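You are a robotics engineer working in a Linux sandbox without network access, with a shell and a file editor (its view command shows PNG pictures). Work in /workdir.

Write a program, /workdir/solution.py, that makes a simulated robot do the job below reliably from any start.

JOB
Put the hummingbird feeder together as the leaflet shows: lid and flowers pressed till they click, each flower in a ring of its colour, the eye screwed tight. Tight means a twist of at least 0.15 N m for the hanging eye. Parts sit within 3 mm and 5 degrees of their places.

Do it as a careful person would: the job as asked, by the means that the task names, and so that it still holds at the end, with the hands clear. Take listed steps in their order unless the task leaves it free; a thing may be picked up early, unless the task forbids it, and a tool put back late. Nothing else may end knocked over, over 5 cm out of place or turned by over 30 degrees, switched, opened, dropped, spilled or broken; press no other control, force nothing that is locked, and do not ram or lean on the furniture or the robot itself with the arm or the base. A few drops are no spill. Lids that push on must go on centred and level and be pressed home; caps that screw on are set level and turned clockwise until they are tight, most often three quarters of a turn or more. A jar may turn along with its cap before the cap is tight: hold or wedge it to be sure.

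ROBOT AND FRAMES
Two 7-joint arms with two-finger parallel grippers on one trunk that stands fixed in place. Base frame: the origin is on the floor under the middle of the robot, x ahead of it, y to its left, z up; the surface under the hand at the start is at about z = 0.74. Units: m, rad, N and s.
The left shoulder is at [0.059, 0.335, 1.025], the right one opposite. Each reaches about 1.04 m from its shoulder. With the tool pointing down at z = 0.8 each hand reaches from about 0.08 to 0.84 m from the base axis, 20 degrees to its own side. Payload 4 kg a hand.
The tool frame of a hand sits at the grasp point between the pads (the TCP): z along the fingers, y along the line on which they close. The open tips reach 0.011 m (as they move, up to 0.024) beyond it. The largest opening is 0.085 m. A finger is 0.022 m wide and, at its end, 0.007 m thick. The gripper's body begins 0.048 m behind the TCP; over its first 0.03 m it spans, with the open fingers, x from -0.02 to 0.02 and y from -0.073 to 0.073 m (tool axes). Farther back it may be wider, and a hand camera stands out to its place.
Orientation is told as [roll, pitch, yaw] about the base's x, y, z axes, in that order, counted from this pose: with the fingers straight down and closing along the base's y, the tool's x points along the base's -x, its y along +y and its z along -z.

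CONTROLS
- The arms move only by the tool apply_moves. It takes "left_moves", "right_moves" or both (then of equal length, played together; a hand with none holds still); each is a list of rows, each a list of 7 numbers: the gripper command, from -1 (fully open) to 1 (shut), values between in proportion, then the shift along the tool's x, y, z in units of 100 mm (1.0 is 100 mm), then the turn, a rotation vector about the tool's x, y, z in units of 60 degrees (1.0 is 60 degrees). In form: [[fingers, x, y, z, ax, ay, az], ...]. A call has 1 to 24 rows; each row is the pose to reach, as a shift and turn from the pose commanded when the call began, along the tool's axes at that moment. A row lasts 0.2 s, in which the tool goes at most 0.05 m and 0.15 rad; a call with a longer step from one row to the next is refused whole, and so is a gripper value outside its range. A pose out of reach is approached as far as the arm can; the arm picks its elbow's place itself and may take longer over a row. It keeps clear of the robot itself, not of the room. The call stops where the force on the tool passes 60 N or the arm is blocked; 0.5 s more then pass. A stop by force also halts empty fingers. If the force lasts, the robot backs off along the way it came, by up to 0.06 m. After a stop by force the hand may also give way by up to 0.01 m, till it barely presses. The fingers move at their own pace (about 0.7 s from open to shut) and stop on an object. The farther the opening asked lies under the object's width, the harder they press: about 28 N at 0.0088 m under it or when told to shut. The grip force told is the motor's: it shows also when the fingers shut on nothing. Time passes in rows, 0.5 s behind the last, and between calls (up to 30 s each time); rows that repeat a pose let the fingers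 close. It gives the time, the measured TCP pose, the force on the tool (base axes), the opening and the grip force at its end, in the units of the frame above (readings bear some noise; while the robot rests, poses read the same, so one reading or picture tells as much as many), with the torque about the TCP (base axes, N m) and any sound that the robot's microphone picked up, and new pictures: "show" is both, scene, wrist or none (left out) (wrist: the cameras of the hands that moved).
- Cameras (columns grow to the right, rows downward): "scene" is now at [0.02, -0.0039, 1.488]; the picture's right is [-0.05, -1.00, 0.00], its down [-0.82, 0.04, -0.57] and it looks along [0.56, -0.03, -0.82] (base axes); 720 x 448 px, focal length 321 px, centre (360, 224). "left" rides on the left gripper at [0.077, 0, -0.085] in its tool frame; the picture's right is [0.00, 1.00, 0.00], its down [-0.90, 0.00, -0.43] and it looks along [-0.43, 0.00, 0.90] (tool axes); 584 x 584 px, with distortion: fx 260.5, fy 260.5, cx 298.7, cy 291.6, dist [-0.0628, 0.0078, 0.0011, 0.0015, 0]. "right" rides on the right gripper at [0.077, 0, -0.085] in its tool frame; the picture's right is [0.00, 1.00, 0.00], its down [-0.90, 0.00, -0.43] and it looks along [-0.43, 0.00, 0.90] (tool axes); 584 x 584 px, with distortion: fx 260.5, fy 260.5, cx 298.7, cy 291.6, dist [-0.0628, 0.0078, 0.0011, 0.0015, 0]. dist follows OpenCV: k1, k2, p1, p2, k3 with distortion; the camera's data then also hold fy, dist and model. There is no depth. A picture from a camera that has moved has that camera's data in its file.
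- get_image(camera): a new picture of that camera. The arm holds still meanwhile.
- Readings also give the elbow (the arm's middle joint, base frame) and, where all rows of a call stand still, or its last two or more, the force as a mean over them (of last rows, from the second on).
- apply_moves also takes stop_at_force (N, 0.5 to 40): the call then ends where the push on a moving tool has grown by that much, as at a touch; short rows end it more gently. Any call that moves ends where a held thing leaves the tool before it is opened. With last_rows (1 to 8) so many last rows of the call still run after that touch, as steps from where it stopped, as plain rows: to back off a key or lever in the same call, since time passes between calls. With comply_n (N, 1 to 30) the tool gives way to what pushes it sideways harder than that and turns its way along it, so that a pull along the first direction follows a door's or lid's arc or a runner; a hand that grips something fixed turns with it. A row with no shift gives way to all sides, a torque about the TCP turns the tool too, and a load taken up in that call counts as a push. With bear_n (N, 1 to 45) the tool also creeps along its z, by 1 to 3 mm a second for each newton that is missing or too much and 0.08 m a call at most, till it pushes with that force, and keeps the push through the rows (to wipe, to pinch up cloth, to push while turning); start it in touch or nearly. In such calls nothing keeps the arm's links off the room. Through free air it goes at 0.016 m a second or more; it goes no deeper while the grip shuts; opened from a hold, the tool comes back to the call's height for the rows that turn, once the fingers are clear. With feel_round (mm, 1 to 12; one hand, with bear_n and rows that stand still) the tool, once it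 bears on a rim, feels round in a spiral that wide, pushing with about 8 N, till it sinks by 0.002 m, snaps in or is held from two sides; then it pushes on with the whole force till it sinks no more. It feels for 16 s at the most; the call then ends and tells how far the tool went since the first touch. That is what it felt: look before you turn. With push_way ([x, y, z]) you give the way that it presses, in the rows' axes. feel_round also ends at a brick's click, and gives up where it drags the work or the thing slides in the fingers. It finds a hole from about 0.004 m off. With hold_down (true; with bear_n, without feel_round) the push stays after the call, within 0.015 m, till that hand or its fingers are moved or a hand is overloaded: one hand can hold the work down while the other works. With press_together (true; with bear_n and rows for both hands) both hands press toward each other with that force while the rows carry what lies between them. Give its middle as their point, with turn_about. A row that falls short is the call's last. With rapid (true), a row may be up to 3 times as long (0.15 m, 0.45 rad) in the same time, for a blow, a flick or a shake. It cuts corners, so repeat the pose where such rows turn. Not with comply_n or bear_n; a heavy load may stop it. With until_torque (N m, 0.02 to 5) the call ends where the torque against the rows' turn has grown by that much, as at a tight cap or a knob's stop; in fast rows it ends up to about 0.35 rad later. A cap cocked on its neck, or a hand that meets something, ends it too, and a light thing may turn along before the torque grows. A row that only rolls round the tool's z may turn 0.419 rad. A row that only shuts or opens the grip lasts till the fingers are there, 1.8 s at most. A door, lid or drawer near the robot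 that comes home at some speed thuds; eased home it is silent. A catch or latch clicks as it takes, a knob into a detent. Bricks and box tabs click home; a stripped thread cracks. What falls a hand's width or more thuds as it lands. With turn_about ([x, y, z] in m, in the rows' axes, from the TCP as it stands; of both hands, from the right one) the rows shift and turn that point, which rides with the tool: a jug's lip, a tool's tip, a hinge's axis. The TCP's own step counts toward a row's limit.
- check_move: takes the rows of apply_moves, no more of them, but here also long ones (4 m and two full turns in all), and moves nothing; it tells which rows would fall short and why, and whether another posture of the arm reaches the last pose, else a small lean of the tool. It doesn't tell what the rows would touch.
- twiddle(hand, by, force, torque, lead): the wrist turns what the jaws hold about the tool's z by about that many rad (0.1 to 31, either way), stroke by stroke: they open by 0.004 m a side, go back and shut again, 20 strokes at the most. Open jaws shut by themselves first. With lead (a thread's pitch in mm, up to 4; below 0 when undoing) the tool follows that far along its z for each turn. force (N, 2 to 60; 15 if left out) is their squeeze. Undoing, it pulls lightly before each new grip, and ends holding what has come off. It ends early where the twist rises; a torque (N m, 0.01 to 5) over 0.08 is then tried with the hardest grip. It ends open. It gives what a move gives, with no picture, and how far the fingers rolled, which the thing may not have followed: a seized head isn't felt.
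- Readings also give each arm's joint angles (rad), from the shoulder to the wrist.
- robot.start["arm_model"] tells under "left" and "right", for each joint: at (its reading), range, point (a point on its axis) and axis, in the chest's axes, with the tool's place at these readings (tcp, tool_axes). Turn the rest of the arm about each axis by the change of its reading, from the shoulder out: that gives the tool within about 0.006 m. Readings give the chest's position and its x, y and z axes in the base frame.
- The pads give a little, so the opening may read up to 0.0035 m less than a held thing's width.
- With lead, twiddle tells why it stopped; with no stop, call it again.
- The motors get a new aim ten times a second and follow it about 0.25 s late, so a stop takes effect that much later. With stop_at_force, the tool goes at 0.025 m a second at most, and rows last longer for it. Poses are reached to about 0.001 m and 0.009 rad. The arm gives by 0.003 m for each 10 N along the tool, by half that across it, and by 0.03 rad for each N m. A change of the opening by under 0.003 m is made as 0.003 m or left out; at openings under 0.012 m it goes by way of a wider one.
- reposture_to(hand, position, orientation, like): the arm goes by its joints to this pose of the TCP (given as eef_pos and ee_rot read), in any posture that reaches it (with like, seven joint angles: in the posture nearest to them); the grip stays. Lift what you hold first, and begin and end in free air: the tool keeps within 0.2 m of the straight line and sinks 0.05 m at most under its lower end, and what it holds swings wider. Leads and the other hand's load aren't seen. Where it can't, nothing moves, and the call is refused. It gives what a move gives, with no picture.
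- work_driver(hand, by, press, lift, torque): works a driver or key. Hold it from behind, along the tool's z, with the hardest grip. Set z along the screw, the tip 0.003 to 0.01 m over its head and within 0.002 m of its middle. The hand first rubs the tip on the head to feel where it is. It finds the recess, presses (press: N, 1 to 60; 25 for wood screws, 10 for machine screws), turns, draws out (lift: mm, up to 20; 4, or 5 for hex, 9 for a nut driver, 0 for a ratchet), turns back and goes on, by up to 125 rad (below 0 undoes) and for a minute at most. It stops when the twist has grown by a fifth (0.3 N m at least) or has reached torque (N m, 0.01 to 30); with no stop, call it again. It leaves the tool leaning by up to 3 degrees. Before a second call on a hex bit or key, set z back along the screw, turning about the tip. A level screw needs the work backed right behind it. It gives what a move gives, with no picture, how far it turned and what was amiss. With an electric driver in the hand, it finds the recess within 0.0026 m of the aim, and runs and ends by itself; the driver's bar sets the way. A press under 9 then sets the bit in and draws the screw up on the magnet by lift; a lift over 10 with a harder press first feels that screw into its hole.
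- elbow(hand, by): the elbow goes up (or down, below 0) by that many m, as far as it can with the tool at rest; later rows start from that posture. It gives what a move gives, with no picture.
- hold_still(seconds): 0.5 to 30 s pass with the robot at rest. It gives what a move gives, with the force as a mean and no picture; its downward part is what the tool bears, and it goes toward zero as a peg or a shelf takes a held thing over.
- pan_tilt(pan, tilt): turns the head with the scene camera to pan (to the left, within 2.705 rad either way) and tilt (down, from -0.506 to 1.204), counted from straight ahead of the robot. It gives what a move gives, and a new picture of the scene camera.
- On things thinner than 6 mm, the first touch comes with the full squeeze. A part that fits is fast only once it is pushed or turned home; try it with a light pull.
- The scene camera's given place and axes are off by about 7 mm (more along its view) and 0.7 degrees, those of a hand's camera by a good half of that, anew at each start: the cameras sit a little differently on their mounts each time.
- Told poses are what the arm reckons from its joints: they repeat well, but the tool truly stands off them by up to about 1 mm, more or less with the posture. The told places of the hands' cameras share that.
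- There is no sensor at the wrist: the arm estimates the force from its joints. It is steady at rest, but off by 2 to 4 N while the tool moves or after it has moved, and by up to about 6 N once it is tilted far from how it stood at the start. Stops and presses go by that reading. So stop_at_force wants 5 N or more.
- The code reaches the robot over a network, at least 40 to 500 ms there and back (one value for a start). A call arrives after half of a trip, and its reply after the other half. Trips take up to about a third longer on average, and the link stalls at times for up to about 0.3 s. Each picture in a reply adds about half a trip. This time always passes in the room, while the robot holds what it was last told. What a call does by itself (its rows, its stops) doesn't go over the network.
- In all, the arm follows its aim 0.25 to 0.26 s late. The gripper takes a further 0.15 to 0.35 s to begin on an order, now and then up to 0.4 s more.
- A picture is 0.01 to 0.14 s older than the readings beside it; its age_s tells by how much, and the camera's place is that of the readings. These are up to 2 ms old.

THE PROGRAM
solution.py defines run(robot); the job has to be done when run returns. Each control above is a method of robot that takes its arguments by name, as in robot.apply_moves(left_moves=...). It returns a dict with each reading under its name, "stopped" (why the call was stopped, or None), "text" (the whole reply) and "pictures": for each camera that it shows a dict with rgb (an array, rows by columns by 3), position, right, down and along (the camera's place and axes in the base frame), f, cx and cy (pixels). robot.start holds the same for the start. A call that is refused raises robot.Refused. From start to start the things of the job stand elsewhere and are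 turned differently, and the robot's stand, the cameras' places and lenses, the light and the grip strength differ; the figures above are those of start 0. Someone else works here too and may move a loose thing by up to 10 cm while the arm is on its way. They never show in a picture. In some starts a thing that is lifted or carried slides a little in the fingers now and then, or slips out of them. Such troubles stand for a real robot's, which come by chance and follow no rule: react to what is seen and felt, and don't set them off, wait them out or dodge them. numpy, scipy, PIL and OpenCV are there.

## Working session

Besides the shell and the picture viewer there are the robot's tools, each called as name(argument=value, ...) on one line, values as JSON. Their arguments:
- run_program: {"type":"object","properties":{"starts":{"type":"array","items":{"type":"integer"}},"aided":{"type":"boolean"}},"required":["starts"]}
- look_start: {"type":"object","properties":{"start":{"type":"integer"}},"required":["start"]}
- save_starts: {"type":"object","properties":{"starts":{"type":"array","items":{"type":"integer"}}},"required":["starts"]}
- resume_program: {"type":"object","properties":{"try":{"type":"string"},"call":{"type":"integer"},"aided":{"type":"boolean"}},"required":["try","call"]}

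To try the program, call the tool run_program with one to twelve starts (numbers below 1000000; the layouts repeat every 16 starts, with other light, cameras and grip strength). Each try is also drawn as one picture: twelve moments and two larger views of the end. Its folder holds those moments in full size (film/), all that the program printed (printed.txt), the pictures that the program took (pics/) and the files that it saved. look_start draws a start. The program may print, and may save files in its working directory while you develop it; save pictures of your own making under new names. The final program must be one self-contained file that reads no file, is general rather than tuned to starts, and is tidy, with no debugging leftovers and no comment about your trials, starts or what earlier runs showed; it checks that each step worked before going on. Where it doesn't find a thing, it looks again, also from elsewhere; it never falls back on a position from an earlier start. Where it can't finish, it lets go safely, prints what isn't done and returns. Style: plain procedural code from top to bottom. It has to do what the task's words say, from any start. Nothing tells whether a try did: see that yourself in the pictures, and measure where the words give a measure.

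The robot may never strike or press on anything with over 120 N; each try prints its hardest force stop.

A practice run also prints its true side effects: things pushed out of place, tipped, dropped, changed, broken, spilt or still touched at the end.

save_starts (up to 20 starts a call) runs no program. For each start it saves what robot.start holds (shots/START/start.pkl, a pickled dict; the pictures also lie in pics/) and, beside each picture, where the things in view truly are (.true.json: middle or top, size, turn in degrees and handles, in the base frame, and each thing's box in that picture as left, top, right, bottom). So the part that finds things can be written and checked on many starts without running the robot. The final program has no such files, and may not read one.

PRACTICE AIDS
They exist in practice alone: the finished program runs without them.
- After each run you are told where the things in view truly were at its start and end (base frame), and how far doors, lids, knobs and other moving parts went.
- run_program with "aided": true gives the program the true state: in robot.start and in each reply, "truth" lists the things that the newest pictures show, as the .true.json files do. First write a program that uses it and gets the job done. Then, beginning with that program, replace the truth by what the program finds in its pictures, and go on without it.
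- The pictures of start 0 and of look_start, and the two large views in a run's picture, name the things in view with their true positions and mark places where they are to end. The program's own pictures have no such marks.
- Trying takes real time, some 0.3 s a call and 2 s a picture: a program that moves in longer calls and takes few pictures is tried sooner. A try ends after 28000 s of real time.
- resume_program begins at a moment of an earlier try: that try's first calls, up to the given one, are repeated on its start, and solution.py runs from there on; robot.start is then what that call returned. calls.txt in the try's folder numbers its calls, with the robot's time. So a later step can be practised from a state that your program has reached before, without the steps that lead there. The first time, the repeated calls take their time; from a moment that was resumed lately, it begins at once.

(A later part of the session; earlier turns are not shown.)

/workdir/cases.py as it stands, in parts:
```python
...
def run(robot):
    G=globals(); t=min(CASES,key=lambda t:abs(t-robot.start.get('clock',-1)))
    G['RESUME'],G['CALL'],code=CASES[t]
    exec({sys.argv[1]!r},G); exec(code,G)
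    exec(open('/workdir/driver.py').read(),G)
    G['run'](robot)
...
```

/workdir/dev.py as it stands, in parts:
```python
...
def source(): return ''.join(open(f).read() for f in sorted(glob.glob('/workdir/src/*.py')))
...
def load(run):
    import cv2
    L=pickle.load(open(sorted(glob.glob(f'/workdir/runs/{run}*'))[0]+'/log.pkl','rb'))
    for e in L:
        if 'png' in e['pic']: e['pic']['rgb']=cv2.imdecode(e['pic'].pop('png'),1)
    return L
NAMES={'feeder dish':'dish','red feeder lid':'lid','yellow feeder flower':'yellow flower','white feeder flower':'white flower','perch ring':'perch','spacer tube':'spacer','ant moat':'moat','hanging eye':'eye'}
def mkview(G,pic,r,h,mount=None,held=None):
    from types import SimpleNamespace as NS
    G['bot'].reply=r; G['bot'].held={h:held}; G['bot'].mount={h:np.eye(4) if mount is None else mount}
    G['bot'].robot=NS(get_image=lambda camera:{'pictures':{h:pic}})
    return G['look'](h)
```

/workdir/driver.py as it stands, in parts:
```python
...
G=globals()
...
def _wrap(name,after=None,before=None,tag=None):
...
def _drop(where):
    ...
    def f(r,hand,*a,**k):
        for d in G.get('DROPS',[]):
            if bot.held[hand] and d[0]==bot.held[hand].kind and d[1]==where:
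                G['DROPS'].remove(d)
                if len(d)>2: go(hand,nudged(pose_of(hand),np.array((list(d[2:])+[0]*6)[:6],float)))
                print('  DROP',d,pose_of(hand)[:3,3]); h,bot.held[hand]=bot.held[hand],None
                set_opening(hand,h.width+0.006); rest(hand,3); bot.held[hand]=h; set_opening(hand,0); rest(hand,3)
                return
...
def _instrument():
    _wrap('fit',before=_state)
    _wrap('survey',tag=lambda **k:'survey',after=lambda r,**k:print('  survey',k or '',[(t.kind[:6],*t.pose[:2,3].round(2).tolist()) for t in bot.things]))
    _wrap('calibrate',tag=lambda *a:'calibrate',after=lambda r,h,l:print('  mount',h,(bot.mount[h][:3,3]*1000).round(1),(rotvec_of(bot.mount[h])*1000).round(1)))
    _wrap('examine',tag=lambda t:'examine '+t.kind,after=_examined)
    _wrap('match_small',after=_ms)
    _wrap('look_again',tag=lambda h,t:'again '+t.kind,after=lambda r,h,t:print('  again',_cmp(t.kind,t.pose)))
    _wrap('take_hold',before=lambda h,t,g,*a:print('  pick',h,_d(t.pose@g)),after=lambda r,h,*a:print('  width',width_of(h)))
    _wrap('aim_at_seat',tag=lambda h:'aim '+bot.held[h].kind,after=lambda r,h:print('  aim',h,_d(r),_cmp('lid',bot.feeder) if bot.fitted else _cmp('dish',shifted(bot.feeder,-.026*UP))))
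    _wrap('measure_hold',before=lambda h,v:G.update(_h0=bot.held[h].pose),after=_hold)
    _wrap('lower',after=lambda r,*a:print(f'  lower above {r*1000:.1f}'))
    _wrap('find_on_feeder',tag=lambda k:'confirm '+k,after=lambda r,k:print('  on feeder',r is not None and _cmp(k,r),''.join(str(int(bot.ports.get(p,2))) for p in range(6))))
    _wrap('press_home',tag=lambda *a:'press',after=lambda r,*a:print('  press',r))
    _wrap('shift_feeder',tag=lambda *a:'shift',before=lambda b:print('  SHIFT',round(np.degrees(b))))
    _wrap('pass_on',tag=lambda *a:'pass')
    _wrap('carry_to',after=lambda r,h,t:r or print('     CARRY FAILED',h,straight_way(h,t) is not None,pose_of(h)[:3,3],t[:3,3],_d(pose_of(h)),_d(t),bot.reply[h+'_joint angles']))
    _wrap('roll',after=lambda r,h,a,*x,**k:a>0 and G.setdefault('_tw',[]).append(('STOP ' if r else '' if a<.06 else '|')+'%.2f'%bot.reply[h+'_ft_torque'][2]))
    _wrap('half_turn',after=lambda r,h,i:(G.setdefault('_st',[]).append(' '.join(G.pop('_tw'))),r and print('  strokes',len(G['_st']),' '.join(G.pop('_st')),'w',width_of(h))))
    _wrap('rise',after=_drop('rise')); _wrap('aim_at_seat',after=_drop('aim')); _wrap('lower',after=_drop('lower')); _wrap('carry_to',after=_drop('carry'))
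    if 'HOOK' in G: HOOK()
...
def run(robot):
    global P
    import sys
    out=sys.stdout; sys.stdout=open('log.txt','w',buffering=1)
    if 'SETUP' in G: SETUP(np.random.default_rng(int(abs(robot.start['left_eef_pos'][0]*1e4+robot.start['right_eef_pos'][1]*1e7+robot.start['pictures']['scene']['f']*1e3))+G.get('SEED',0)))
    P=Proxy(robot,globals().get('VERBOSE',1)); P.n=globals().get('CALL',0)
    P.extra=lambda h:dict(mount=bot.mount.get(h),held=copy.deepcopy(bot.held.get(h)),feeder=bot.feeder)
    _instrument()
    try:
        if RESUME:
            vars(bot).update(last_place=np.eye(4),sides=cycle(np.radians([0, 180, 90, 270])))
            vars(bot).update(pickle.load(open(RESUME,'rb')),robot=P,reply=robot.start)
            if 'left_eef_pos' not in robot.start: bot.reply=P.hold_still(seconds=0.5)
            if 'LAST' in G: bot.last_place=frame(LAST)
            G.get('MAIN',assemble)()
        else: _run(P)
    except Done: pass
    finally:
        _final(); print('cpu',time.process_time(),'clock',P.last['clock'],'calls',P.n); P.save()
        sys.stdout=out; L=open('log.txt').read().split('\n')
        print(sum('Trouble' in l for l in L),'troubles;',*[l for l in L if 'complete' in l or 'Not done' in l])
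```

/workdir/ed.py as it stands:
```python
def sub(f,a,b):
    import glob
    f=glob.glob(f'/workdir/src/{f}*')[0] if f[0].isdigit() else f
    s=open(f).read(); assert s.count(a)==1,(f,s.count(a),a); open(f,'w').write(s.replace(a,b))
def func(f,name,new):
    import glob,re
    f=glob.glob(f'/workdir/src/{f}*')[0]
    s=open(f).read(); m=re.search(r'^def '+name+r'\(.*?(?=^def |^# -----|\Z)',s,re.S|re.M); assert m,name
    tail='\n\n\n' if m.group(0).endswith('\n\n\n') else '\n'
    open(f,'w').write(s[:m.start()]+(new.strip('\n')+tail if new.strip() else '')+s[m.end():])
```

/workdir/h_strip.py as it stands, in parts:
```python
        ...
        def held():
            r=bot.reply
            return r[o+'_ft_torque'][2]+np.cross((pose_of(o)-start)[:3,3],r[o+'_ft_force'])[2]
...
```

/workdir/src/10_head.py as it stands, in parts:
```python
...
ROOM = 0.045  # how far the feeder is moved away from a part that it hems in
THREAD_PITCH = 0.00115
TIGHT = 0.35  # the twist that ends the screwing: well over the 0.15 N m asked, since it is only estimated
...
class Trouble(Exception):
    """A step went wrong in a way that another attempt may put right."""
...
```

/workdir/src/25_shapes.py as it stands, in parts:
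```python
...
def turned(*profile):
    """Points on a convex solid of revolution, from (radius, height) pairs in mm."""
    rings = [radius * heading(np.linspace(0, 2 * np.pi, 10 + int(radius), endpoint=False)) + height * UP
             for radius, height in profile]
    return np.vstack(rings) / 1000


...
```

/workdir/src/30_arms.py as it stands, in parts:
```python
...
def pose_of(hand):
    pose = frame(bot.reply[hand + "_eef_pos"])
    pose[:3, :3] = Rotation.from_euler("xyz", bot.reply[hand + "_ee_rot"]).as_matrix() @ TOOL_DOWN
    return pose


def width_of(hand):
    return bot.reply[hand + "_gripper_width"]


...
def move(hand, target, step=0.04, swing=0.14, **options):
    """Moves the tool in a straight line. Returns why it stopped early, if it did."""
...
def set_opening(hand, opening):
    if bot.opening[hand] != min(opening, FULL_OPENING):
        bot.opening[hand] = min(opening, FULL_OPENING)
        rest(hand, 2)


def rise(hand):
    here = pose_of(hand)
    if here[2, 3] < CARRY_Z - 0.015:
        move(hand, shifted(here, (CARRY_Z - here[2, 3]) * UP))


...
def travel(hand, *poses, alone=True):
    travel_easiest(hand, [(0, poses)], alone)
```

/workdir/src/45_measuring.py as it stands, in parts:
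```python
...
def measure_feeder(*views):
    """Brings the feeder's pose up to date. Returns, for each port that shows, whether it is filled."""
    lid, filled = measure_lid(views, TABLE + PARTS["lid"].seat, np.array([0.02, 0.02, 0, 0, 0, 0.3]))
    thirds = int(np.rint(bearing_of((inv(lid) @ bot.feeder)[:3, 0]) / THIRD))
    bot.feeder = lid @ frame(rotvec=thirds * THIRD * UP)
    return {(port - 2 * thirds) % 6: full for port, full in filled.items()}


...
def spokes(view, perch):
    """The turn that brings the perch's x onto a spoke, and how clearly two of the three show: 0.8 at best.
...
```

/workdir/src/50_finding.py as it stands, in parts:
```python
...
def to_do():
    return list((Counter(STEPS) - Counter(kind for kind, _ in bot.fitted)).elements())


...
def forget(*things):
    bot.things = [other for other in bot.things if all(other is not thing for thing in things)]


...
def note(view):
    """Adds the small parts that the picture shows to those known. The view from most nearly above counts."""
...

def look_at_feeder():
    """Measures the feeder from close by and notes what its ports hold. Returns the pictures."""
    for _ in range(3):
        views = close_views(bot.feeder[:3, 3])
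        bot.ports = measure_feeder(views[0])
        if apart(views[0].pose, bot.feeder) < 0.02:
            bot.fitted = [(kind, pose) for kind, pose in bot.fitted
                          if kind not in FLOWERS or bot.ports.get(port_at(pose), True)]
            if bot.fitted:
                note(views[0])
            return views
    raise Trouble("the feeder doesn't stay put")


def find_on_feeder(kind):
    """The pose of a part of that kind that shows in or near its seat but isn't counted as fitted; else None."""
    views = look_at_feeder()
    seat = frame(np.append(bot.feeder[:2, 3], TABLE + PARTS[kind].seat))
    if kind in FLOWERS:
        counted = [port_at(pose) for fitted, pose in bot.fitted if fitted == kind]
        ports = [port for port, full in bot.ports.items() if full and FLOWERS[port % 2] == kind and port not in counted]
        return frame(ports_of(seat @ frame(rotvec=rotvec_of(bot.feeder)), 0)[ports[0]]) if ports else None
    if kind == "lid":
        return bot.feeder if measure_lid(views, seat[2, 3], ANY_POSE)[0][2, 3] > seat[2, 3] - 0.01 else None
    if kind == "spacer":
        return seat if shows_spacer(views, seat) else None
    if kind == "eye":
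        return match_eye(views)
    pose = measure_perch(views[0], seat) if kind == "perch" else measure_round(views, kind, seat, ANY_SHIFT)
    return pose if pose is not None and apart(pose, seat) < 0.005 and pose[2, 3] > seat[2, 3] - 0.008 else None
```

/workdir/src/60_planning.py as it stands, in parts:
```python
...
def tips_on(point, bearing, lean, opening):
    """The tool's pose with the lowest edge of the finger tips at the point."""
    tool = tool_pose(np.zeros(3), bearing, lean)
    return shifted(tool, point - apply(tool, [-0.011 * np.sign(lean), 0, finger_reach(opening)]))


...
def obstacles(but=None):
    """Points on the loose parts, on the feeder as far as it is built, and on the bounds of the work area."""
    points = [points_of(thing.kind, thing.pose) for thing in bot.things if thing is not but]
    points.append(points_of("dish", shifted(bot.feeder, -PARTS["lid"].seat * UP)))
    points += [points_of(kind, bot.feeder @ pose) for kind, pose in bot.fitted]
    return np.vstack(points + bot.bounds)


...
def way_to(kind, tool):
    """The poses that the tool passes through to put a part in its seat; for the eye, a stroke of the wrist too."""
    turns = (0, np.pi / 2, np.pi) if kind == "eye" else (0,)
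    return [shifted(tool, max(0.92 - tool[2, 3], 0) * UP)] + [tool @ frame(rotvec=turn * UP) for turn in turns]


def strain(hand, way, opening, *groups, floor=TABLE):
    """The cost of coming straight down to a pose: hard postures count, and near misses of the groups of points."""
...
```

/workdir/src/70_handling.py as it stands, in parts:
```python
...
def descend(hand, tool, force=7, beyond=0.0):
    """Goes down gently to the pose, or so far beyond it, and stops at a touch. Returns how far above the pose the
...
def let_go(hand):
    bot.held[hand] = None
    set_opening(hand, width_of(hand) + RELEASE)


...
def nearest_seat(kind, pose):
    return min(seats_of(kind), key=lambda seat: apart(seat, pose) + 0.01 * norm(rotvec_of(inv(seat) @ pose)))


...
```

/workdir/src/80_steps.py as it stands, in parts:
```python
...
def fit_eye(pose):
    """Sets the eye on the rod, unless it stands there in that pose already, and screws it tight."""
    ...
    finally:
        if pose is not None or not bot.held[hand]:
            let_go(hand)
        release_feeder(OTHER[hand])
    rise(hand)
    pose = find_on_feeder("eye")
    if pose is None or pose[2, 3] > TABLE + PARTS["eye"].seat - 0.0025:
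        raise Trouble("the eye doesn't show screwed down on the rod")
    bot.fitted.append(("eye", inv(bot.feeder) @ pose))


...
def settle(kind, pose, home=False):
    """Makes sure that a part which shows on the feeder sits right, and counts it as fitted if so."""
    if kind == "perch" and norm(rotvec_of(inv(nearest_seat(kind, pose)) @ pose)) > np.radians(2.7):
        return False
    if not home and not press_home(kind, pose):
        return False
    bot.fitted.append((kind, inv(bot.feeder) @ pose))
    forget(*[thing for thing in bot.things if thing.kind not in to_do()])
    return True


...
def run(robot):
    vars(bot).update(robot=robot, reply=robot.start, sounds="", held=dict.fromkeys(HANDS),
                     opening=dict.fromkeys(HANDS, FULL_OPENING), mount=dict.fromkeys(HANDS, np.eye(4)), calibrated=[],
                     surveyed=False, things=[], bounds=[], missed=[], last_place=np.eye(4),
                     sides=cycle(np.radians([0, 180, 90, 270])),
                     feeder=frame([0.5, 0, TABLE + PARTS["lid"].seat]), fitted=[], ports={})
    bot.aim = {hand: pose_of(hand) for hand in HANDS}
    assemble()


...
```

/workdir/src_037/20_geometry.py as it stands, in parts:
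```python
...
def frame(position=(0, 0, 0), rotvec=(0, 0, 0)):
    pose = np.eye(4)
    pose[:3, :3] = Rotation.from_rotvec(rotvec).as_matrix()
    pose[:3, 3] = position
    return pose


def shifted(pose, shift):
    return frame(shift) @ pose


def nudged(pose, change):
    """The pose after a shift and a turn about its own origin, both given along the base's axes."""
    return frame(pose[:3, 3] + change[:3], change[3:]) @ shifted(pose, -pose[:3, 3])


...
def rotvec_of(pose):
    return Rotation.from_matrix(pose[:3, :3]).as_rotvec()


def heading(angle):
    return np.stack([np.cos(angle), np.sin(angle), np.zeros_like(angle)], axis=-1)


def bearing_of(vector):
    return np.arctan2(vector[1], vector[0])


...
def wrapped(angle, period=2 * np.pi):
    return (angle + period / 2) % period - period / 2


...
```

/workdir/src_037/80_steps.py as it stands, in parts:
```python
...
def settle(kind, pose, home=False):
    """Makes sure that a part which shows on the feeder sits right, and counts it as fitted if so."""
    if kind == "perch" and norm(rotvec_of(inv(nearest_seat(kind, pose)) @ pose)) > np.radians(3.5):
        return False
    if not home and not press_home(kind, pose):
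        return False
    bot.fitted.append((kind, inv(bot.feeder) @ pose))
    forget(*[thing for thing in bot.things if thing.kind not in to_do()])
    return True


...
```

resume_program(try="038_start1", call=676, aided=true)

```text
start 1: the program ran to its end; ended at 2258 s after 469 calls; force stops 0; side effects: none; picture: runs/040_start1/film.png
truly, at the start (base frame, m): feeder dish middle [0.469, -0.045, 0.8], turned 148.0 degrees; perch ring middle [0.463, -0.291, 0.746], turned -156.0 degrees; spacer tube middle [0.705, -0.129, 0.757], turned -175.0 degrees; ant moat middle [0.683, -0.255, 0.752], turned 85.0 degrees; red feeder lid middle [0.466, 0.231, 0.752], turned 65.0 degrees; yellow feeder flower middle [0.636, -0.021, 0.752], turned -9.0 degrees; white feeder flower middle [0.677, 0.348, 0.752], turned -173.0 degrees; yellow feeder flower middle [0.653, -0.183, 0.752], turned -21.0 degrees; white feeder flower middle [0.616, 0.266, 0.752], turned -153.0 degrees; yellow feeder flower middle [0.563, 0.096, 0.752], turned -35.0 degrees; white feeder flower middle [0.684, 0.024, 0.752], turned 155.0 degrees; hanging eye middle [0.68, -0.079, 0.749], turned 69.0 degrees; flower rack middle [0.71, 0.17, 0.748], turned -90.0 degrees
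truly, at the end (base frame, m): feeder dish middle [0.425, -0.117, 0.8], turned 148.0 degrees; perch ring middle [0.425, -0.116, 0.782], turned -169.0 degrees; spacer tube middle [0.424, -0.117, 0.807], turned 163.0 degrees; ant moat middle [0.425, -0.118, 0.837], turned 83.0 degrees; red feeder lid middle [0.425, -0.117, 0.778], turned -180.0 degrees; yellow feeder flower middle [0.45, -0.16, 0.777], turned 111.0 degrees; white feeder flower middle [0.4, -0.16, 0.777], turned -144.0 degrees; yellow feeder flower middle [0.449, -0.073, 0.777], turned -96.0 degrees; white feeder flower middle [0.475, -0.116, 0.777], turned 27.0 degrees; yellow feeder flower middle [0.375, -0.117, 0.777], turned -50.0 degrees; white feeder flower middle [0.399, -0.074, 0.777], turned -164.0 degrees; hanging eye middle [0.425, -0.117, 0.873], turned 55.0 degrees; lamp crown middle [0.5, -0.525, 0.776], turned -90.0 degrees
3 troubles; The feeder is complete.
```

```bash
cd /workdir && grep -v "match " runs/040_start1/log.txt | cut -c1-200; python3 - <<'E'
from dev import *
L=load('040_start1')
for i,e in enumerate(L):
    T={NAMES.get(t['name']):t for t in e['truth'] or []}
    if 'perch' in T and 'lid' in T and 'eye' in T: print(i,e['n'],e['tag'][:8],T['perch']['yaw'],T['lid']['yaw'],T['lid']['centre'][:2],T['eye']['centre'],end=' | ') if i%3==0 else 0
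E
```

```text
== #676 t=1297 eye
  survey  [('eye', 0.63, 0.06)]
  on feeder False 111011
  examine True eye at [0.632 0.056 0.75 ] tilt 108 turn -74 | err [ 2.1 -1.   1. ] true tilt 108 yaw -70.0
  pick left b16 l0
  again eye at [0.632 0.056 0.75 ] tilt 108 turn -74 | err [ 2.1 -0.6  1. ] true tilt 108 yaw -70.0
  width 0.0255
    #724 1404.5 apply l p [0.6485, 0.0613, 0.8037] F [2.3, 2.4, 1.0] w 0.0 20.7  stopped in row 5 (left hand): the held thing left the tool 
Trouble: the eye slipped out of the left hand.
== #725 t=1406 white flower
  survey  [('eye', 0.64, 0.06)]
  on feeder False 111011
  survey {'wide': False} [('eye', 0.64, 0.06)]
  survey {'wide': True} [('eye', 0.63, 0.06)]
  examine True eye at [0.634 0.056 0.75 ] tilt 108 turn -75 | err [ 2.6 -0.9  1. ] true tilt 108 yaw -70.0
  examine True eye at [0.633 0.056 0.75 ] tilt 108 turn -74 | err [ 2.5 -0.8  1. ] true tilt 108 yaw -70.0
  SHIFT -146
Trouble: no white flower is to be seen.
== #848 t=1662 white flower
  survey  [('eye', 0.64, 0.06), ('white ', 0.44, 0.48), ('white ', 0.46, 0.04)]
  on feeder False 111011
  examine True white flower at [0.463 0.03  0.75 ] tilt 53 turn 169 | err [ 0.4 -1.1  0.5] true tilt 58 yaw -24.0
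  SHIFT -106
Trouble: the white flower lay too near the feeder.
== #911 t=1789 white flower
  survey  [('eye', 0.64, 0.06), ('white ', 0.44, 0.48), ('white ', 0.46, 0.03)]
  on feeder False 111011
  examine True white flower at [0.464 0.029 0.75 ] tilt 53 turn 179 | err [ 1.4 -1.5  0.5] true tilt 58 yaw -24.0
  pick left b88 l-14
  again white flower at [0.464 0.03  0.75 ] tilt 53 turn 179 | err [ 0.9 -0.9  0.5] true tilt 58 yaw -24.0
  width 0.0255
  held white flower at [ 0.348 -0.042  0.892] tilt 0 turn 47 | err [ 2.3 -1.9  0.5] true tilt 5 yaw -169.0 moved [ 1.7 -1.6  0. ]
  aim left b-42 l38 lid at [ 0.426 -0.115  0.778] tilt 0 turn -58 | err [ 2.8 -1.   0. ] true tilt 0 yaw -178.0
    #981 1927.0 apply l p [0.3897, -0.0637, 0.8081] F [2.7, 1.9, -1.8] w 0.0255 28.4 {'stop_at_force': 7} stopped in row 6 (left hand): FORCE {'heard': 'snap'}
    #982 1928.3 apply l p [0.39, -0.0643, 0.8076] F [1.6, 2.5, -1.7] w 0.0255 28.9 {'stop_at_force': 7} stopped in row 3 (left hand): FORCE 
  lower above 3.1
  on feeder white flower at [ 0.398 -0.071  0.777] tilt 0 turn 0 | err [-0.3  0.8 -0. ] true tilt 0 yaw -166.0 111111
The white flower is in place.
== #992 t=1950 eye
  examine True eye at [0.634 0.056 0.75 ] tilt 108 turn -74 | err [ 2.5 -1.1  1. ] true tilt 108 yaw -70.0
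  pick left b15 l0
  again eye at [0.633 0.056 0.75 ] tilt 108 turn -74 | err [ 2.  -0.9  1. ] true tilt 108 yaw -70.0
  width 0.0255
  held eye at [ 0.446 -0.187  0.895] tilt 0 turn 107 | err [-0.2  1.6 -1.5] true tilt 0 yaw 106.0 moved [ 0. -0.  0.]
  aim right b106 l0 lid at [ 0.424 -0.114  0.778] tilt 0 turn -58 | err [0.3 1.3 0. ] true tilt 0 yaw -178.0
    #1044 2037.2 apply r p [0.424, -0.1128, 0.9037] F [-0.3, 0.3, -3.3] w 0.006 28.0 {'stop_at_force': 7} stopped in row 5 (right hand): FORCE 
  lower above -0.9
    #1049 2049.9 apply l p [0.423, -0.0605, 0.8117] F [3.5, 2.8, -0.1] w 0.0432 0.1 {'stop_at_force': 7} stopped in row 7 (left hand): FORCE 
    #1122 2216.4 apply r p [0.4275, -0.114, 0.8969] F [1.4, 0.1, -3.3] w 0.006 28.0 {'until_torque': 0.35} stopped in row 5 (right hand): the torque grew by the amount asked 
  strokes 13 |-0.01 |0.05 |0.08 |0.12 |0.09 |0.04 |-0.03 |0.02 |0.05 |0.03 |-0.08 |-0.01 STOP 0.14 0.38 0.58 0.58 0.46 0.49 w 0.0075
  on feeder eye at [ 0.424 -0.116  0.873] tilt 0 turn 54 | err [-0.7  0.8 -0.4] true tilt 0 yaw 55.0 111111
The eye is in place.
The feeder is complete.
FINAL [('dis', 0, 800, 0), ('per', 1, 782, 0, 11), ('spa', 1, 807, 0), ('moa', 1, 837, 0), ('lid', 0, 778, 0), ('yel', 50, 777, 0), ('yel', 50, 777, 0), ('yel', 50, 777, 0), ('whi', 50, 777, 0), ('whi
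cpu 32.955800851 clock 2258.1 calls 1145
0 681 survey -167.0 -178.0 [0.472, -0.045] [0.63, 0.057, 0.749] | 3 693 survey -167.0 -178.0 [0.472, -0.045] [0.63, 0.057, 0.749] | 6 704 confirm  -167.0 -178.0 [0.472, -0.045] [0.63, 0.057, 0.749] | 9 714 examine  -167.0 -178.0 [0.472, -0.045] [0.63, 0.057, 0.749] | 12 734 survey -167.0 -178.0 [0.472, -0.045] [0.631, 0.057, 0.749] | 15 746 survey -167.0 -178.0 [0.472, -0.045] [0.631, 0.057, 0.749] | 18 756 confirm  -167.0 -178.0 [0.472, -0.045] [0.631, 0.057, 0.749] | 21 766 survey -167.0 -178.0 [0.472, -0.045] [0.631, 0.057, 0.749] | 24 777 survey -167.0 -178.0 [0.472, -0.045] [0.631, 0.057, 0.749] | 27 788 survey -167.0 -178.0 [0.472, -0.045] [0.631, 0.057, 0.749] | 30 797 survey -167.0 -178.0 [0.472, -0.045] [0.631, 0.057, 0.749] | 33 808 survey -167.0 -178.0 [0.472, -0.045] [0.631, 0.057, 0.749] | 36 817 survey -167.0 -178.0 [0.472, -0.045] [0.631, 0.057, 0.749] | 39 826 examine  -167.0 -178.0 [0.472, -0.045] [0.631, 0.057, 0.749] | 42 836 shift -167.0 -178.0 [0.472, -0.045] [0.631, 0.057, 0.749] | 45 861 survey -167.0 -178.0 [0.435, -0.071] [0.631, 0.057, 0.749] | 48 870 survey -167.0 -178.0 [0.435, -0.071] [0.631, 0.057, 0.749] | 51 881 confirm  -167.0 -178.0 [0.435, -0.071] [0.631, 0.057, 0.749] | 54 891 examine  -167.0 -178.0 [0.435, -0.071] [0.631, 0.057, 0.749] | 57 916 survey -167.0 -178.0 [0.423, -0.114] [0.631, 0.057, 0.749] | 60 927 survey -167.0 -178.0 [0.423, -0.114] [0.631, 0.057, 0.749] | 63 938 confirm  -167.0 -178.0 [0.423, -0.114] [0.631, 0.057, 0.749] | 66 946 confirm  -167.0 -178.0 [0.423, -0.114] [0.631, 0.057, 0.749] | 69 960 again wh -167.0 -178.0 [0.423, -0.114] [0.631, 0.057, 0.749] | 72 990 confirm  -167.0 -178.0 [0.424, -0.115] [0.631, 0.057, 0.749] | 75 1001 examine  -167.0 -178.0 [0.424, -0.115] [0.631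, 0.057, 0.749] | 78 1038 aim eye -167.0 -178.0 [0.424, -0.115] [0.446, -0.189, 0.896] | 
```

```bash
cd /workdir && python3 - <<'E'
from ed import *
func('70','shift_feeder','''
def pinch_and_move(point, width, bearings, shifts):
    """Pinches a thin piece of the feeder, with the finger tips at the point or on what lies just under it.
    Then takes it through the shifts, each a motion in the base frame, and lets go."""
    opening, around = width + GAPE, obstacles()
    options = [(hand, way_to(None, tips_on(point, bearing, 0, width))) for hand, bearing in product(HANDS, bearings)]
    hand, way = min(options, key=lambda option: strain(*option, opening, around))
    travel(hand, *way)
    set_opening(hand, opening)
    go(hand, shifted(way[1], 0.02 * UP), tolerance=0.0006)
    above = descend(hand, way[1], 5)
    if above > 0.003:
        raise Trouble(f"the {hand} hand met something on the feeder")
    tool = shifted(way[1], (max(above, 0) + 0.0005) * UP)
    go(hand, tool)
    set_opening(hand, 0)
    if abs(width_of(hand) - width) < 0.004:
        for shift in shifts:
            move(hand, shift @ tool, step=0.005, stop_at_force=10)
    let_go(hand)
    rise(hand)


def shift_feeder(bearing):
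    """Takes the feeder by the tip of its rod, and sets it down a little farther along that bearing."""
    look_at_feeder()
    lift, step = 0.004 * UP, ROOM * heading(bearing)
    pinch_and_move(np.append(bot.feeder[:2, 3], ROD_TOP - 0.008), 0.007, ALL_ROUND,
                   [frame(lift), frame(lift + step), frame(step)])
    bot.feeder = shifted(bot.feeder, step)


def straighten_perch():
    """Turns the perch by a spoke until its spokes lie midway between the flowers."""
    for _ in range(3):
        if abs(bot.askew) > np.radians(2):
            bearings = bearing_of(bot.feeder[:3, 0]) + SIXTH / 2 + bot.askew + THIRD * np.arange(3)
            spoke = min(bearings, key=lambda bearing: abs(wrapped(bearing - np.pi)))
            turns = np.linspace(0, -bot.askew, int(abs(bot.askew) / 0.1) + 2)[1:]
            pinch_and_move(np.append((bot.feeder[:3, 3] + 0.075 * heading(spoke))[:2], LID_TOP), 0.005,
                           (spoke, spoke + np.pi),
                           [bot.feeder @ frame(rotvec=turn * UP) @ inv(bot.feeder) for turn in turns])
            look_at_feeder()
    if abs(bot.askew) > MOST_ASKEW:
        raise Trouble("the perch can't be turned straight")
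''')
sub('10','''THREAD_PITCH =''','''MOST_ASKEW = np.radians(3.5)
THREAD_PITCH =''')
sub('50','''            if bot.fitted:
                note(views[0])
            return views
''','''            if bot.fitted:
                note(views[0])
            if "perch" not in to_do():
                follow_perch(views[0])
            return views
''')
sub('50','''def look_at_feeder():
    """Measures the feeder from close by and notes what its ports hold. Returns the pictures."""''','''def follow_perch(view):
    """Notes by how much the fitted perch is turned from where it belongs."""
    seat = shifted(bot.feeder, (PARTS["perch"].seat - PARTS["lid"].seat) * UP)
    turn, clarity = spokes(view, seat)
    if clarity > 0.3:
        bot.askew = wrapped(turn - SIXTH / 2, THIRD)
        perch = inv(bot.feeder) @ seat @ frame(rotvec=turn * UP)
        bot.fitted = [(kind, perch if kind == "perch" else pose) for kind, pose in bot.fitted]


def look_at_feeder():
    """Measures the feeder from close by, and notes what its ports hold and how the perch is turned.
    Returns the pictures."""''')
sub('80','''    if kind == "perch" and norm(rotvec_of(inv(nearest_seat(kind, pose)) @ pose)) > np.radians(3.5):
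        return False
'''.replace('3.5','2.7'),'')
sub('80','''    bot.fitted.append((kind, inv(bot.feeder) @ pose))
    forget(''','''    bot.fitted.append((kind, inv(bot.feeder) @ pose))
    if kind == "perch":
        bot.askew = wrapped(bearing_of(bot.fitted[-1][1][:3, 0]) - SIXTH / 2, THIRD)
    forget(''')
sub('80','''    if kind == "eye":
        return fit_eye(pose)
''','''    straighten_perch()
    if kind == "eye":
        return fit_eye(pose)
''')
sub('80','''    bot.fitted.append(("eye",''','''    if abs(bot.askew) > MOST_ASKEW:
        raise Trouble("the perch has turned")
    bot.fitted.append(("eye",''')
sub('80','''fitted=[], ports={})''','''fitted=[], ports={}, askew=0.0)''')
sub('/workdir/driver.py',"vars(bot).update(last_place=np.eye(4),","vars(bot).update(askew=0.,last_place=np.eye(4),")
sub('/workdir/driver.py',"""    _wrap('pass_on'""","""    _wrap('follow_perch',after=lambda r,v:print('  askew %.1f'%np.degrees(bot.askew)))
    _wrap('pinch_and_move',before=lambda p,w,*a:print('  PINCH',p,w))
    _wrap('pass_on'""")
sub('/workdir/driver.py',"""            if bot.held[hand] and d[0]==bot.held[hand].kind and d[1]==where:
                G['DROPS'].remove(d)
                if len(d)>2:""","""            if bot.held[hand] and d[0]==bot.held[hand].kind and d[1].replace('near','aim')==where:
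                G['DROPS'].remove(d)
                if d[1]=='near':  # (kind,'near',radius,bearing offset,height of the foot over the table)
                    p=pose_of(hand)@bot.held[hand].pose; b=bearing_of((p-bot.feeder)[:3,3])+d[3]
                    s=np.append((bot.feeder[:3,3]+d[2]*heading(b))[:2],TABLE+d[4])-p[:3,3]
                    move(hand,shifted(pose_of(hand),s*[1,1,0])); descend(hand,shifted(pose_of(hand),s*[0,0,1]),6)
                elif len(d)>2:""")
sub('/workdir/driver.py',"""go(hand,nudged(pose_of(hand),np.array((list(d[2:])+[0]*6)[:6],float)))""","""go(hand,nudged(pose_of(hand),np.array((list(d[2:])+[0]*6)[:6],float)))""")
E
python3 - <<'E'
import sys; sys.path.insert(0,'/workdir')
from dev import *
exec(source())
import os; os.chdir('/workdir')
out=[]
for r in sorted(glob.glob('runs/03[78]*/log.pkl'))+['runs/040_start1/log.pkl']:
    L=pickle.load(open(r,'rb'))
    for i,e in enumerate(L):
        if e['tag'] in('confirm eye','confirm moat','confirm spacer') and L[i-1]['tag']==e['tag'] and L[i-1]['n']==e['n']-2:
            T={NAMES.get(t['name']):t for t in e['truth'] or []}
            if 'perch' not in T or T['perch']['centre'][2]<.78: continue
            e['pic']['rgb']=cv2.imdecode(e['pic'].pop('png'),1)
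            v=mkview(globals(),e['pic'],e['r'],e['h'],e.get('mount')); bot.feeder=e['feeder']
            try: measure_feeder(v)
            except Trouble: print('x'); continue
            turn,c=spokes(v,shifted(bot.feeder,.0105*UP))
            out.append((c,np.degrees(wrapped(turn-SIXTH/2,THIRD))-wrapped(T['perch']['yaw']-T['lid']['yaw'],120)))
print(len(out),np.percentile(out,[0,2,10,50,90,98,100],axis=0).T)
E
```

```text
87 [[ 0.5128  0.6921  0.8     0.8     0.8     0.8     0.8   ]
 [-1.0756 -0.6972 -0.25    0.1504  0.75    1.0546  1.25  ]]
```

```bash
cd /workdir && ls && wc -l src/*.py && cat src/10_head.py src/20_geometry.py
```

```text
cam.py
cases.py
crop.py
dev.py
driver.py
drops.py
ed.py
h_strip.py
lib.py
pic.py
pics
res.sh
runs
sheet.py
shots
sol_034.py
solution.py
src
src_031
src_033
src_037
start0
summ.sh
t_aim.py
t_aim2.py
t_col.py
t_col2.py
t_crop.py
t_crop2.py
t_cues.py
t_eye.py
t_false.py
t_false2.py
t_false3.py
t_gaps.py
t_heldperch.py
t_hold.py
t_hue.py
t_hue2.py
t_hue3.py
t_lean.py
t_list.py
t_maps.py
t_marks.py
t_match.py
t_nut.py
t_onfeeder.py
t_perchz.py
t_plan.py
t_ports.py
t_ref.py
t_shape.py
t_sp.py
t_sp2.py
t_sp3.py
t_spacer2.py
t_spacer_data.py
t_spokes.py
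t_spokes2.py
t_spokes_data.py
t_spot.py
t_table.py
   96 src/10_head.py
   60 src/20_geometry.py
   96 src/25_shapes.py
  228 src/30_arms.py
  189 src/40_pictures.py
  249 src/45_measuring.py
  264 src/50_finding.py
  147 src/60_planning.py
  303 src/70_handling.py
  198 src/80_steps.py
 1830 total
"""Puts the hummingbird feeder together as its leaflet shows.

Order: lid, yellow flowers, white flowers, perch ring, spacer tube, ant moat, hanging eye.
Poses are 4x4 matrices in the base frame. A part's own frame has its origin in the middle
of its foot and its z along the axis that stands upright in the finished feeder.
"""
from collections import Counter
from itertools import cycle, product
from types import SimpleNamespace

import cv2
import numpy as np
from numpy.linalg import inv, norm
from scipy.optimize import least_squares, minimize
from scipy.spatial.transform import Rotation

HANDS = ("left", "right")
SIDE = {"left": 1.0, "right": -1.0}
OTHER = {"left": "right", "right": "left"}
UP = np.array([0.0, 0.0, 1.0])
TOOL_DOWN = np.diag([-1.0, 1.0, -1.0])
THIRD, SIXTH = 2 * np.pi / 3, np.pi / 3
ALL_ROUND = np.radians(np.arange(0, 360, 15))
# How far a measurement may move a pose: along x, y and z, and about them.
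ANY_SHIFT, ANY_POSE = np.array([0.02, 0.02, 0.02, 0, 0, 0]), np.array([0.02, 0.02, 0.02, 0.05, 0.05, 0.3])

# The robot.
UPPER_ARM, FOREARM, WRIST_TO_TCP = 0.4208, 0.3143, 0.3095
JOINT_LIMITS = np.array([3.05, 2.19, 3.05, 2.53, 3.05, 2.04, 3.05])
REACH = 0.715
LOWEST_ELBOW = 1.2  # well above anything that stands beside the table
FULL_OPENING = 0.085
GAPE, RELEASE = 0.018, 0.011  # how much wider than a part the fingers open to take it, and to let it go
CAMERA_IN_TOOL = np.array([0.077, 0.0, -0.085])
FULL_LEAN = 0.68  # at this lean the hand's camera looks straight down on what the fingers hold
CARRY_Z = 0.92  # a held part is clear of the rod and of everything on the table
TRAVEL_Z = 1.0  # so is a hand that swings by its joints
LOOKING_Z = 1.04  # the camera's height for a close look, with the hand clear of everything

# The feeder.
TABLE, TABLE_EDGE = 0.74, 0.2
LID_TOP = TABLE + 0.037
ROD_TOP = TABLE + 0.12
PORT_CIRCLE = 0.05
ROOM = 0.045  # how far the feeder is moved away from a part that it hems in
MOST_ASKEW = np.radians(3.5)
THREAD_PITCH = 0.00115
TIGHT = 0.35  # the twist that ends the screwing: well over the 0.15 N m asked, since it is only estimated
# Round edges that can be measured from above: their height on the part, and the radii between which they lie.
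RING, DOT, DISH_RIM = (0.011, 0.0085, 0.012), (0.0215, 0.0005, 0.0035), (0.032, 0.069, 0.075)
# The large parts as seen from above: their tone, the heights at which it may be, and the radii between which it lies.
LARGE = {"dish": ("white", [0.028], 0.03, 0.072), "lid": ("red", [0.011], 0.03, 0.075),
         "perch": ("dark", [0.004, 0.022, 0.042], 0.092, 0.099)}

# For each part: its tone and a round edge on top; the width that the fingers take, the height of their lowest
# corner and the ways they may face; the height of its seat over the table and how far above that it meets the rod
# or its hole; the force that clicks it home; and the tilts at which it can rest. A part that rests at a tilt with
# a grip given, as (height on its axis, width), is picked up there and passed to the other hand.
FLOWER = dict(mark=DOT, width=0.025, corner=0.0145, bearings=ALL_ROUND, seat=0.0245, entry=0.012, click=18,
              rests={0: None, 53: None, 90: (-0.0025, 0.008), 180: (0.0025, 0.008)})
PARTS = {kind: SimpleNamespace(**facts) for kind, facts in {
    "lid": dict(mark=(0.024, 0.0035, 0.0155), width=0.028, corner=0.013, bearings=ALL_ROUND,
                seat=0.026, entry=0.094, click=20, rests={0: None}),
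    "yellow flower": dict(FLOWER, tone="yellow"),
    "white flower": dict(FLOWER, tone="white"),
    "perch": dict(tone="dark", mark=(0.014, 0.014, 0.0205), width=0.038, corner=0.002,
                  bearings=SIXTH + THIRD * np.arange(3), seat=0.0365, entry=0.0135, click=0, rests={0: None}),
    "spacer": dict(tone="black", mark=(0.035, 0.0035, 0.0105), width=0.018, corner=0.016, bearings=ALL_ROUND,
                   seat=0.05, entry=0.07, click=0, rests={0: None, 90: (0.0, 0.018)}),
    "moat": dict(tone="red", mark=(0.024, 0.025, 0.0295), width=0.056, corner=0.008, bearings=ALL_ROUND,
                 seat=0.085, entry=0.035, click=0, rests={0: None, 90: (-0.005, 0.056), 180: (0.005, 0.056)}),
    "eye": dict(tone="yellow", mark=None, width=0.006, corner=0.024, bearings=np.array([0, np.pi]),
                seat=0.116, entry=0.004, click=0, rests={0: None, 108: (0.006, 0.026)}),
}.items()}
BORE = 10  # square mm of dark in a yellow disc that mark it as a thumb nut
STEPS = ["lid"] + 3 * ["yellow flower"] + 3 * ["white flower"] + ["perch", "spacer", "moat", "eye"]
TRIES = 6
FLOWERS = ("yellow flower", "white flower")

bot = SimpleNamespace()


class Trouble(Exception):
    """A step went wrong in a way that another attempt may put right."""


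def tried(action, *arguments):
    """Does the action, and tells what went wrong if something did. Returns whether it worked."""
    try:
        action(*arguments)
    except (Trouble, bot.robot.Refused) as trouble:
        print(f"Trouble: {trouble}.")
        return False
    return True


# ---------------------------------------------------------------- geometry

def frame(position=(0, 0, 0), rotvec=(0, 0, 0)):
    pose = np.eye(4)
    pose[:3, :3] = Rotation.from_rotvec(rotvec).as_matrix()
    pose[:3, 3] = position
    return pose


def shifted(pose, shift):
    return frame(shift) @ pose


def nudged(pose, change):
    """The pose after a shift and a turn about its own origin, both given along the base's axes."""
    return frame(pose[:3, 3] + change[:3], change[3:]) @ shifted(pose, -pose[:3, 3])


def apply(pose, points):
    return np.asarray(points) @ pose[:3, :3].T + pose[:3, 3]


def rotvec_of(pose):
    return Rotation.from_matrix(pose[:3, :3]).as_rotvec()


def heading(angle):
    return np.stack([np.cos(angle), np.sin(angle), np.zeros_like(angle)], axis=-1)


def bearing_of(vector):
    return np.arctan2(vector[1], vector[0])


def tilt_of(pose):
    return np.arccos(np.clip(pose[2, 2], -1, 1))


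def apart(a, b):
    """The level distance between two poses."""
    return norm(a[:2, 3] - b[:2, 3])


def wrapped(angle, period=2 * np.pi):
    return (angle + period / 2) % period - period / 2


def tool_pose(position, bearing, lean):
    """Fingers down, the camera's side toward the bearing, the wrist leaning away from that side."""
    return frame(position, bearing * UP) @ frame(rotvec=(0, -lean, 0)) @ frame(rotvec=(np.pi, 0, 0))


def camera_over(point, height, pose, back=0.0, left=0.0):
    """The pose with the same orientation that has the hand's camera at that height over the point,
    or drawn back from there toward the wrist, or to the left."""
    ahead = heading(bearing_of(pose[:3, 0]))
    camera = np.append(point[:2], height) - back * ahead + left * np.cross(UP, ahead)
    return shifted(pose, camera - apply(pose, CAMERA_IN_TOOL))
```

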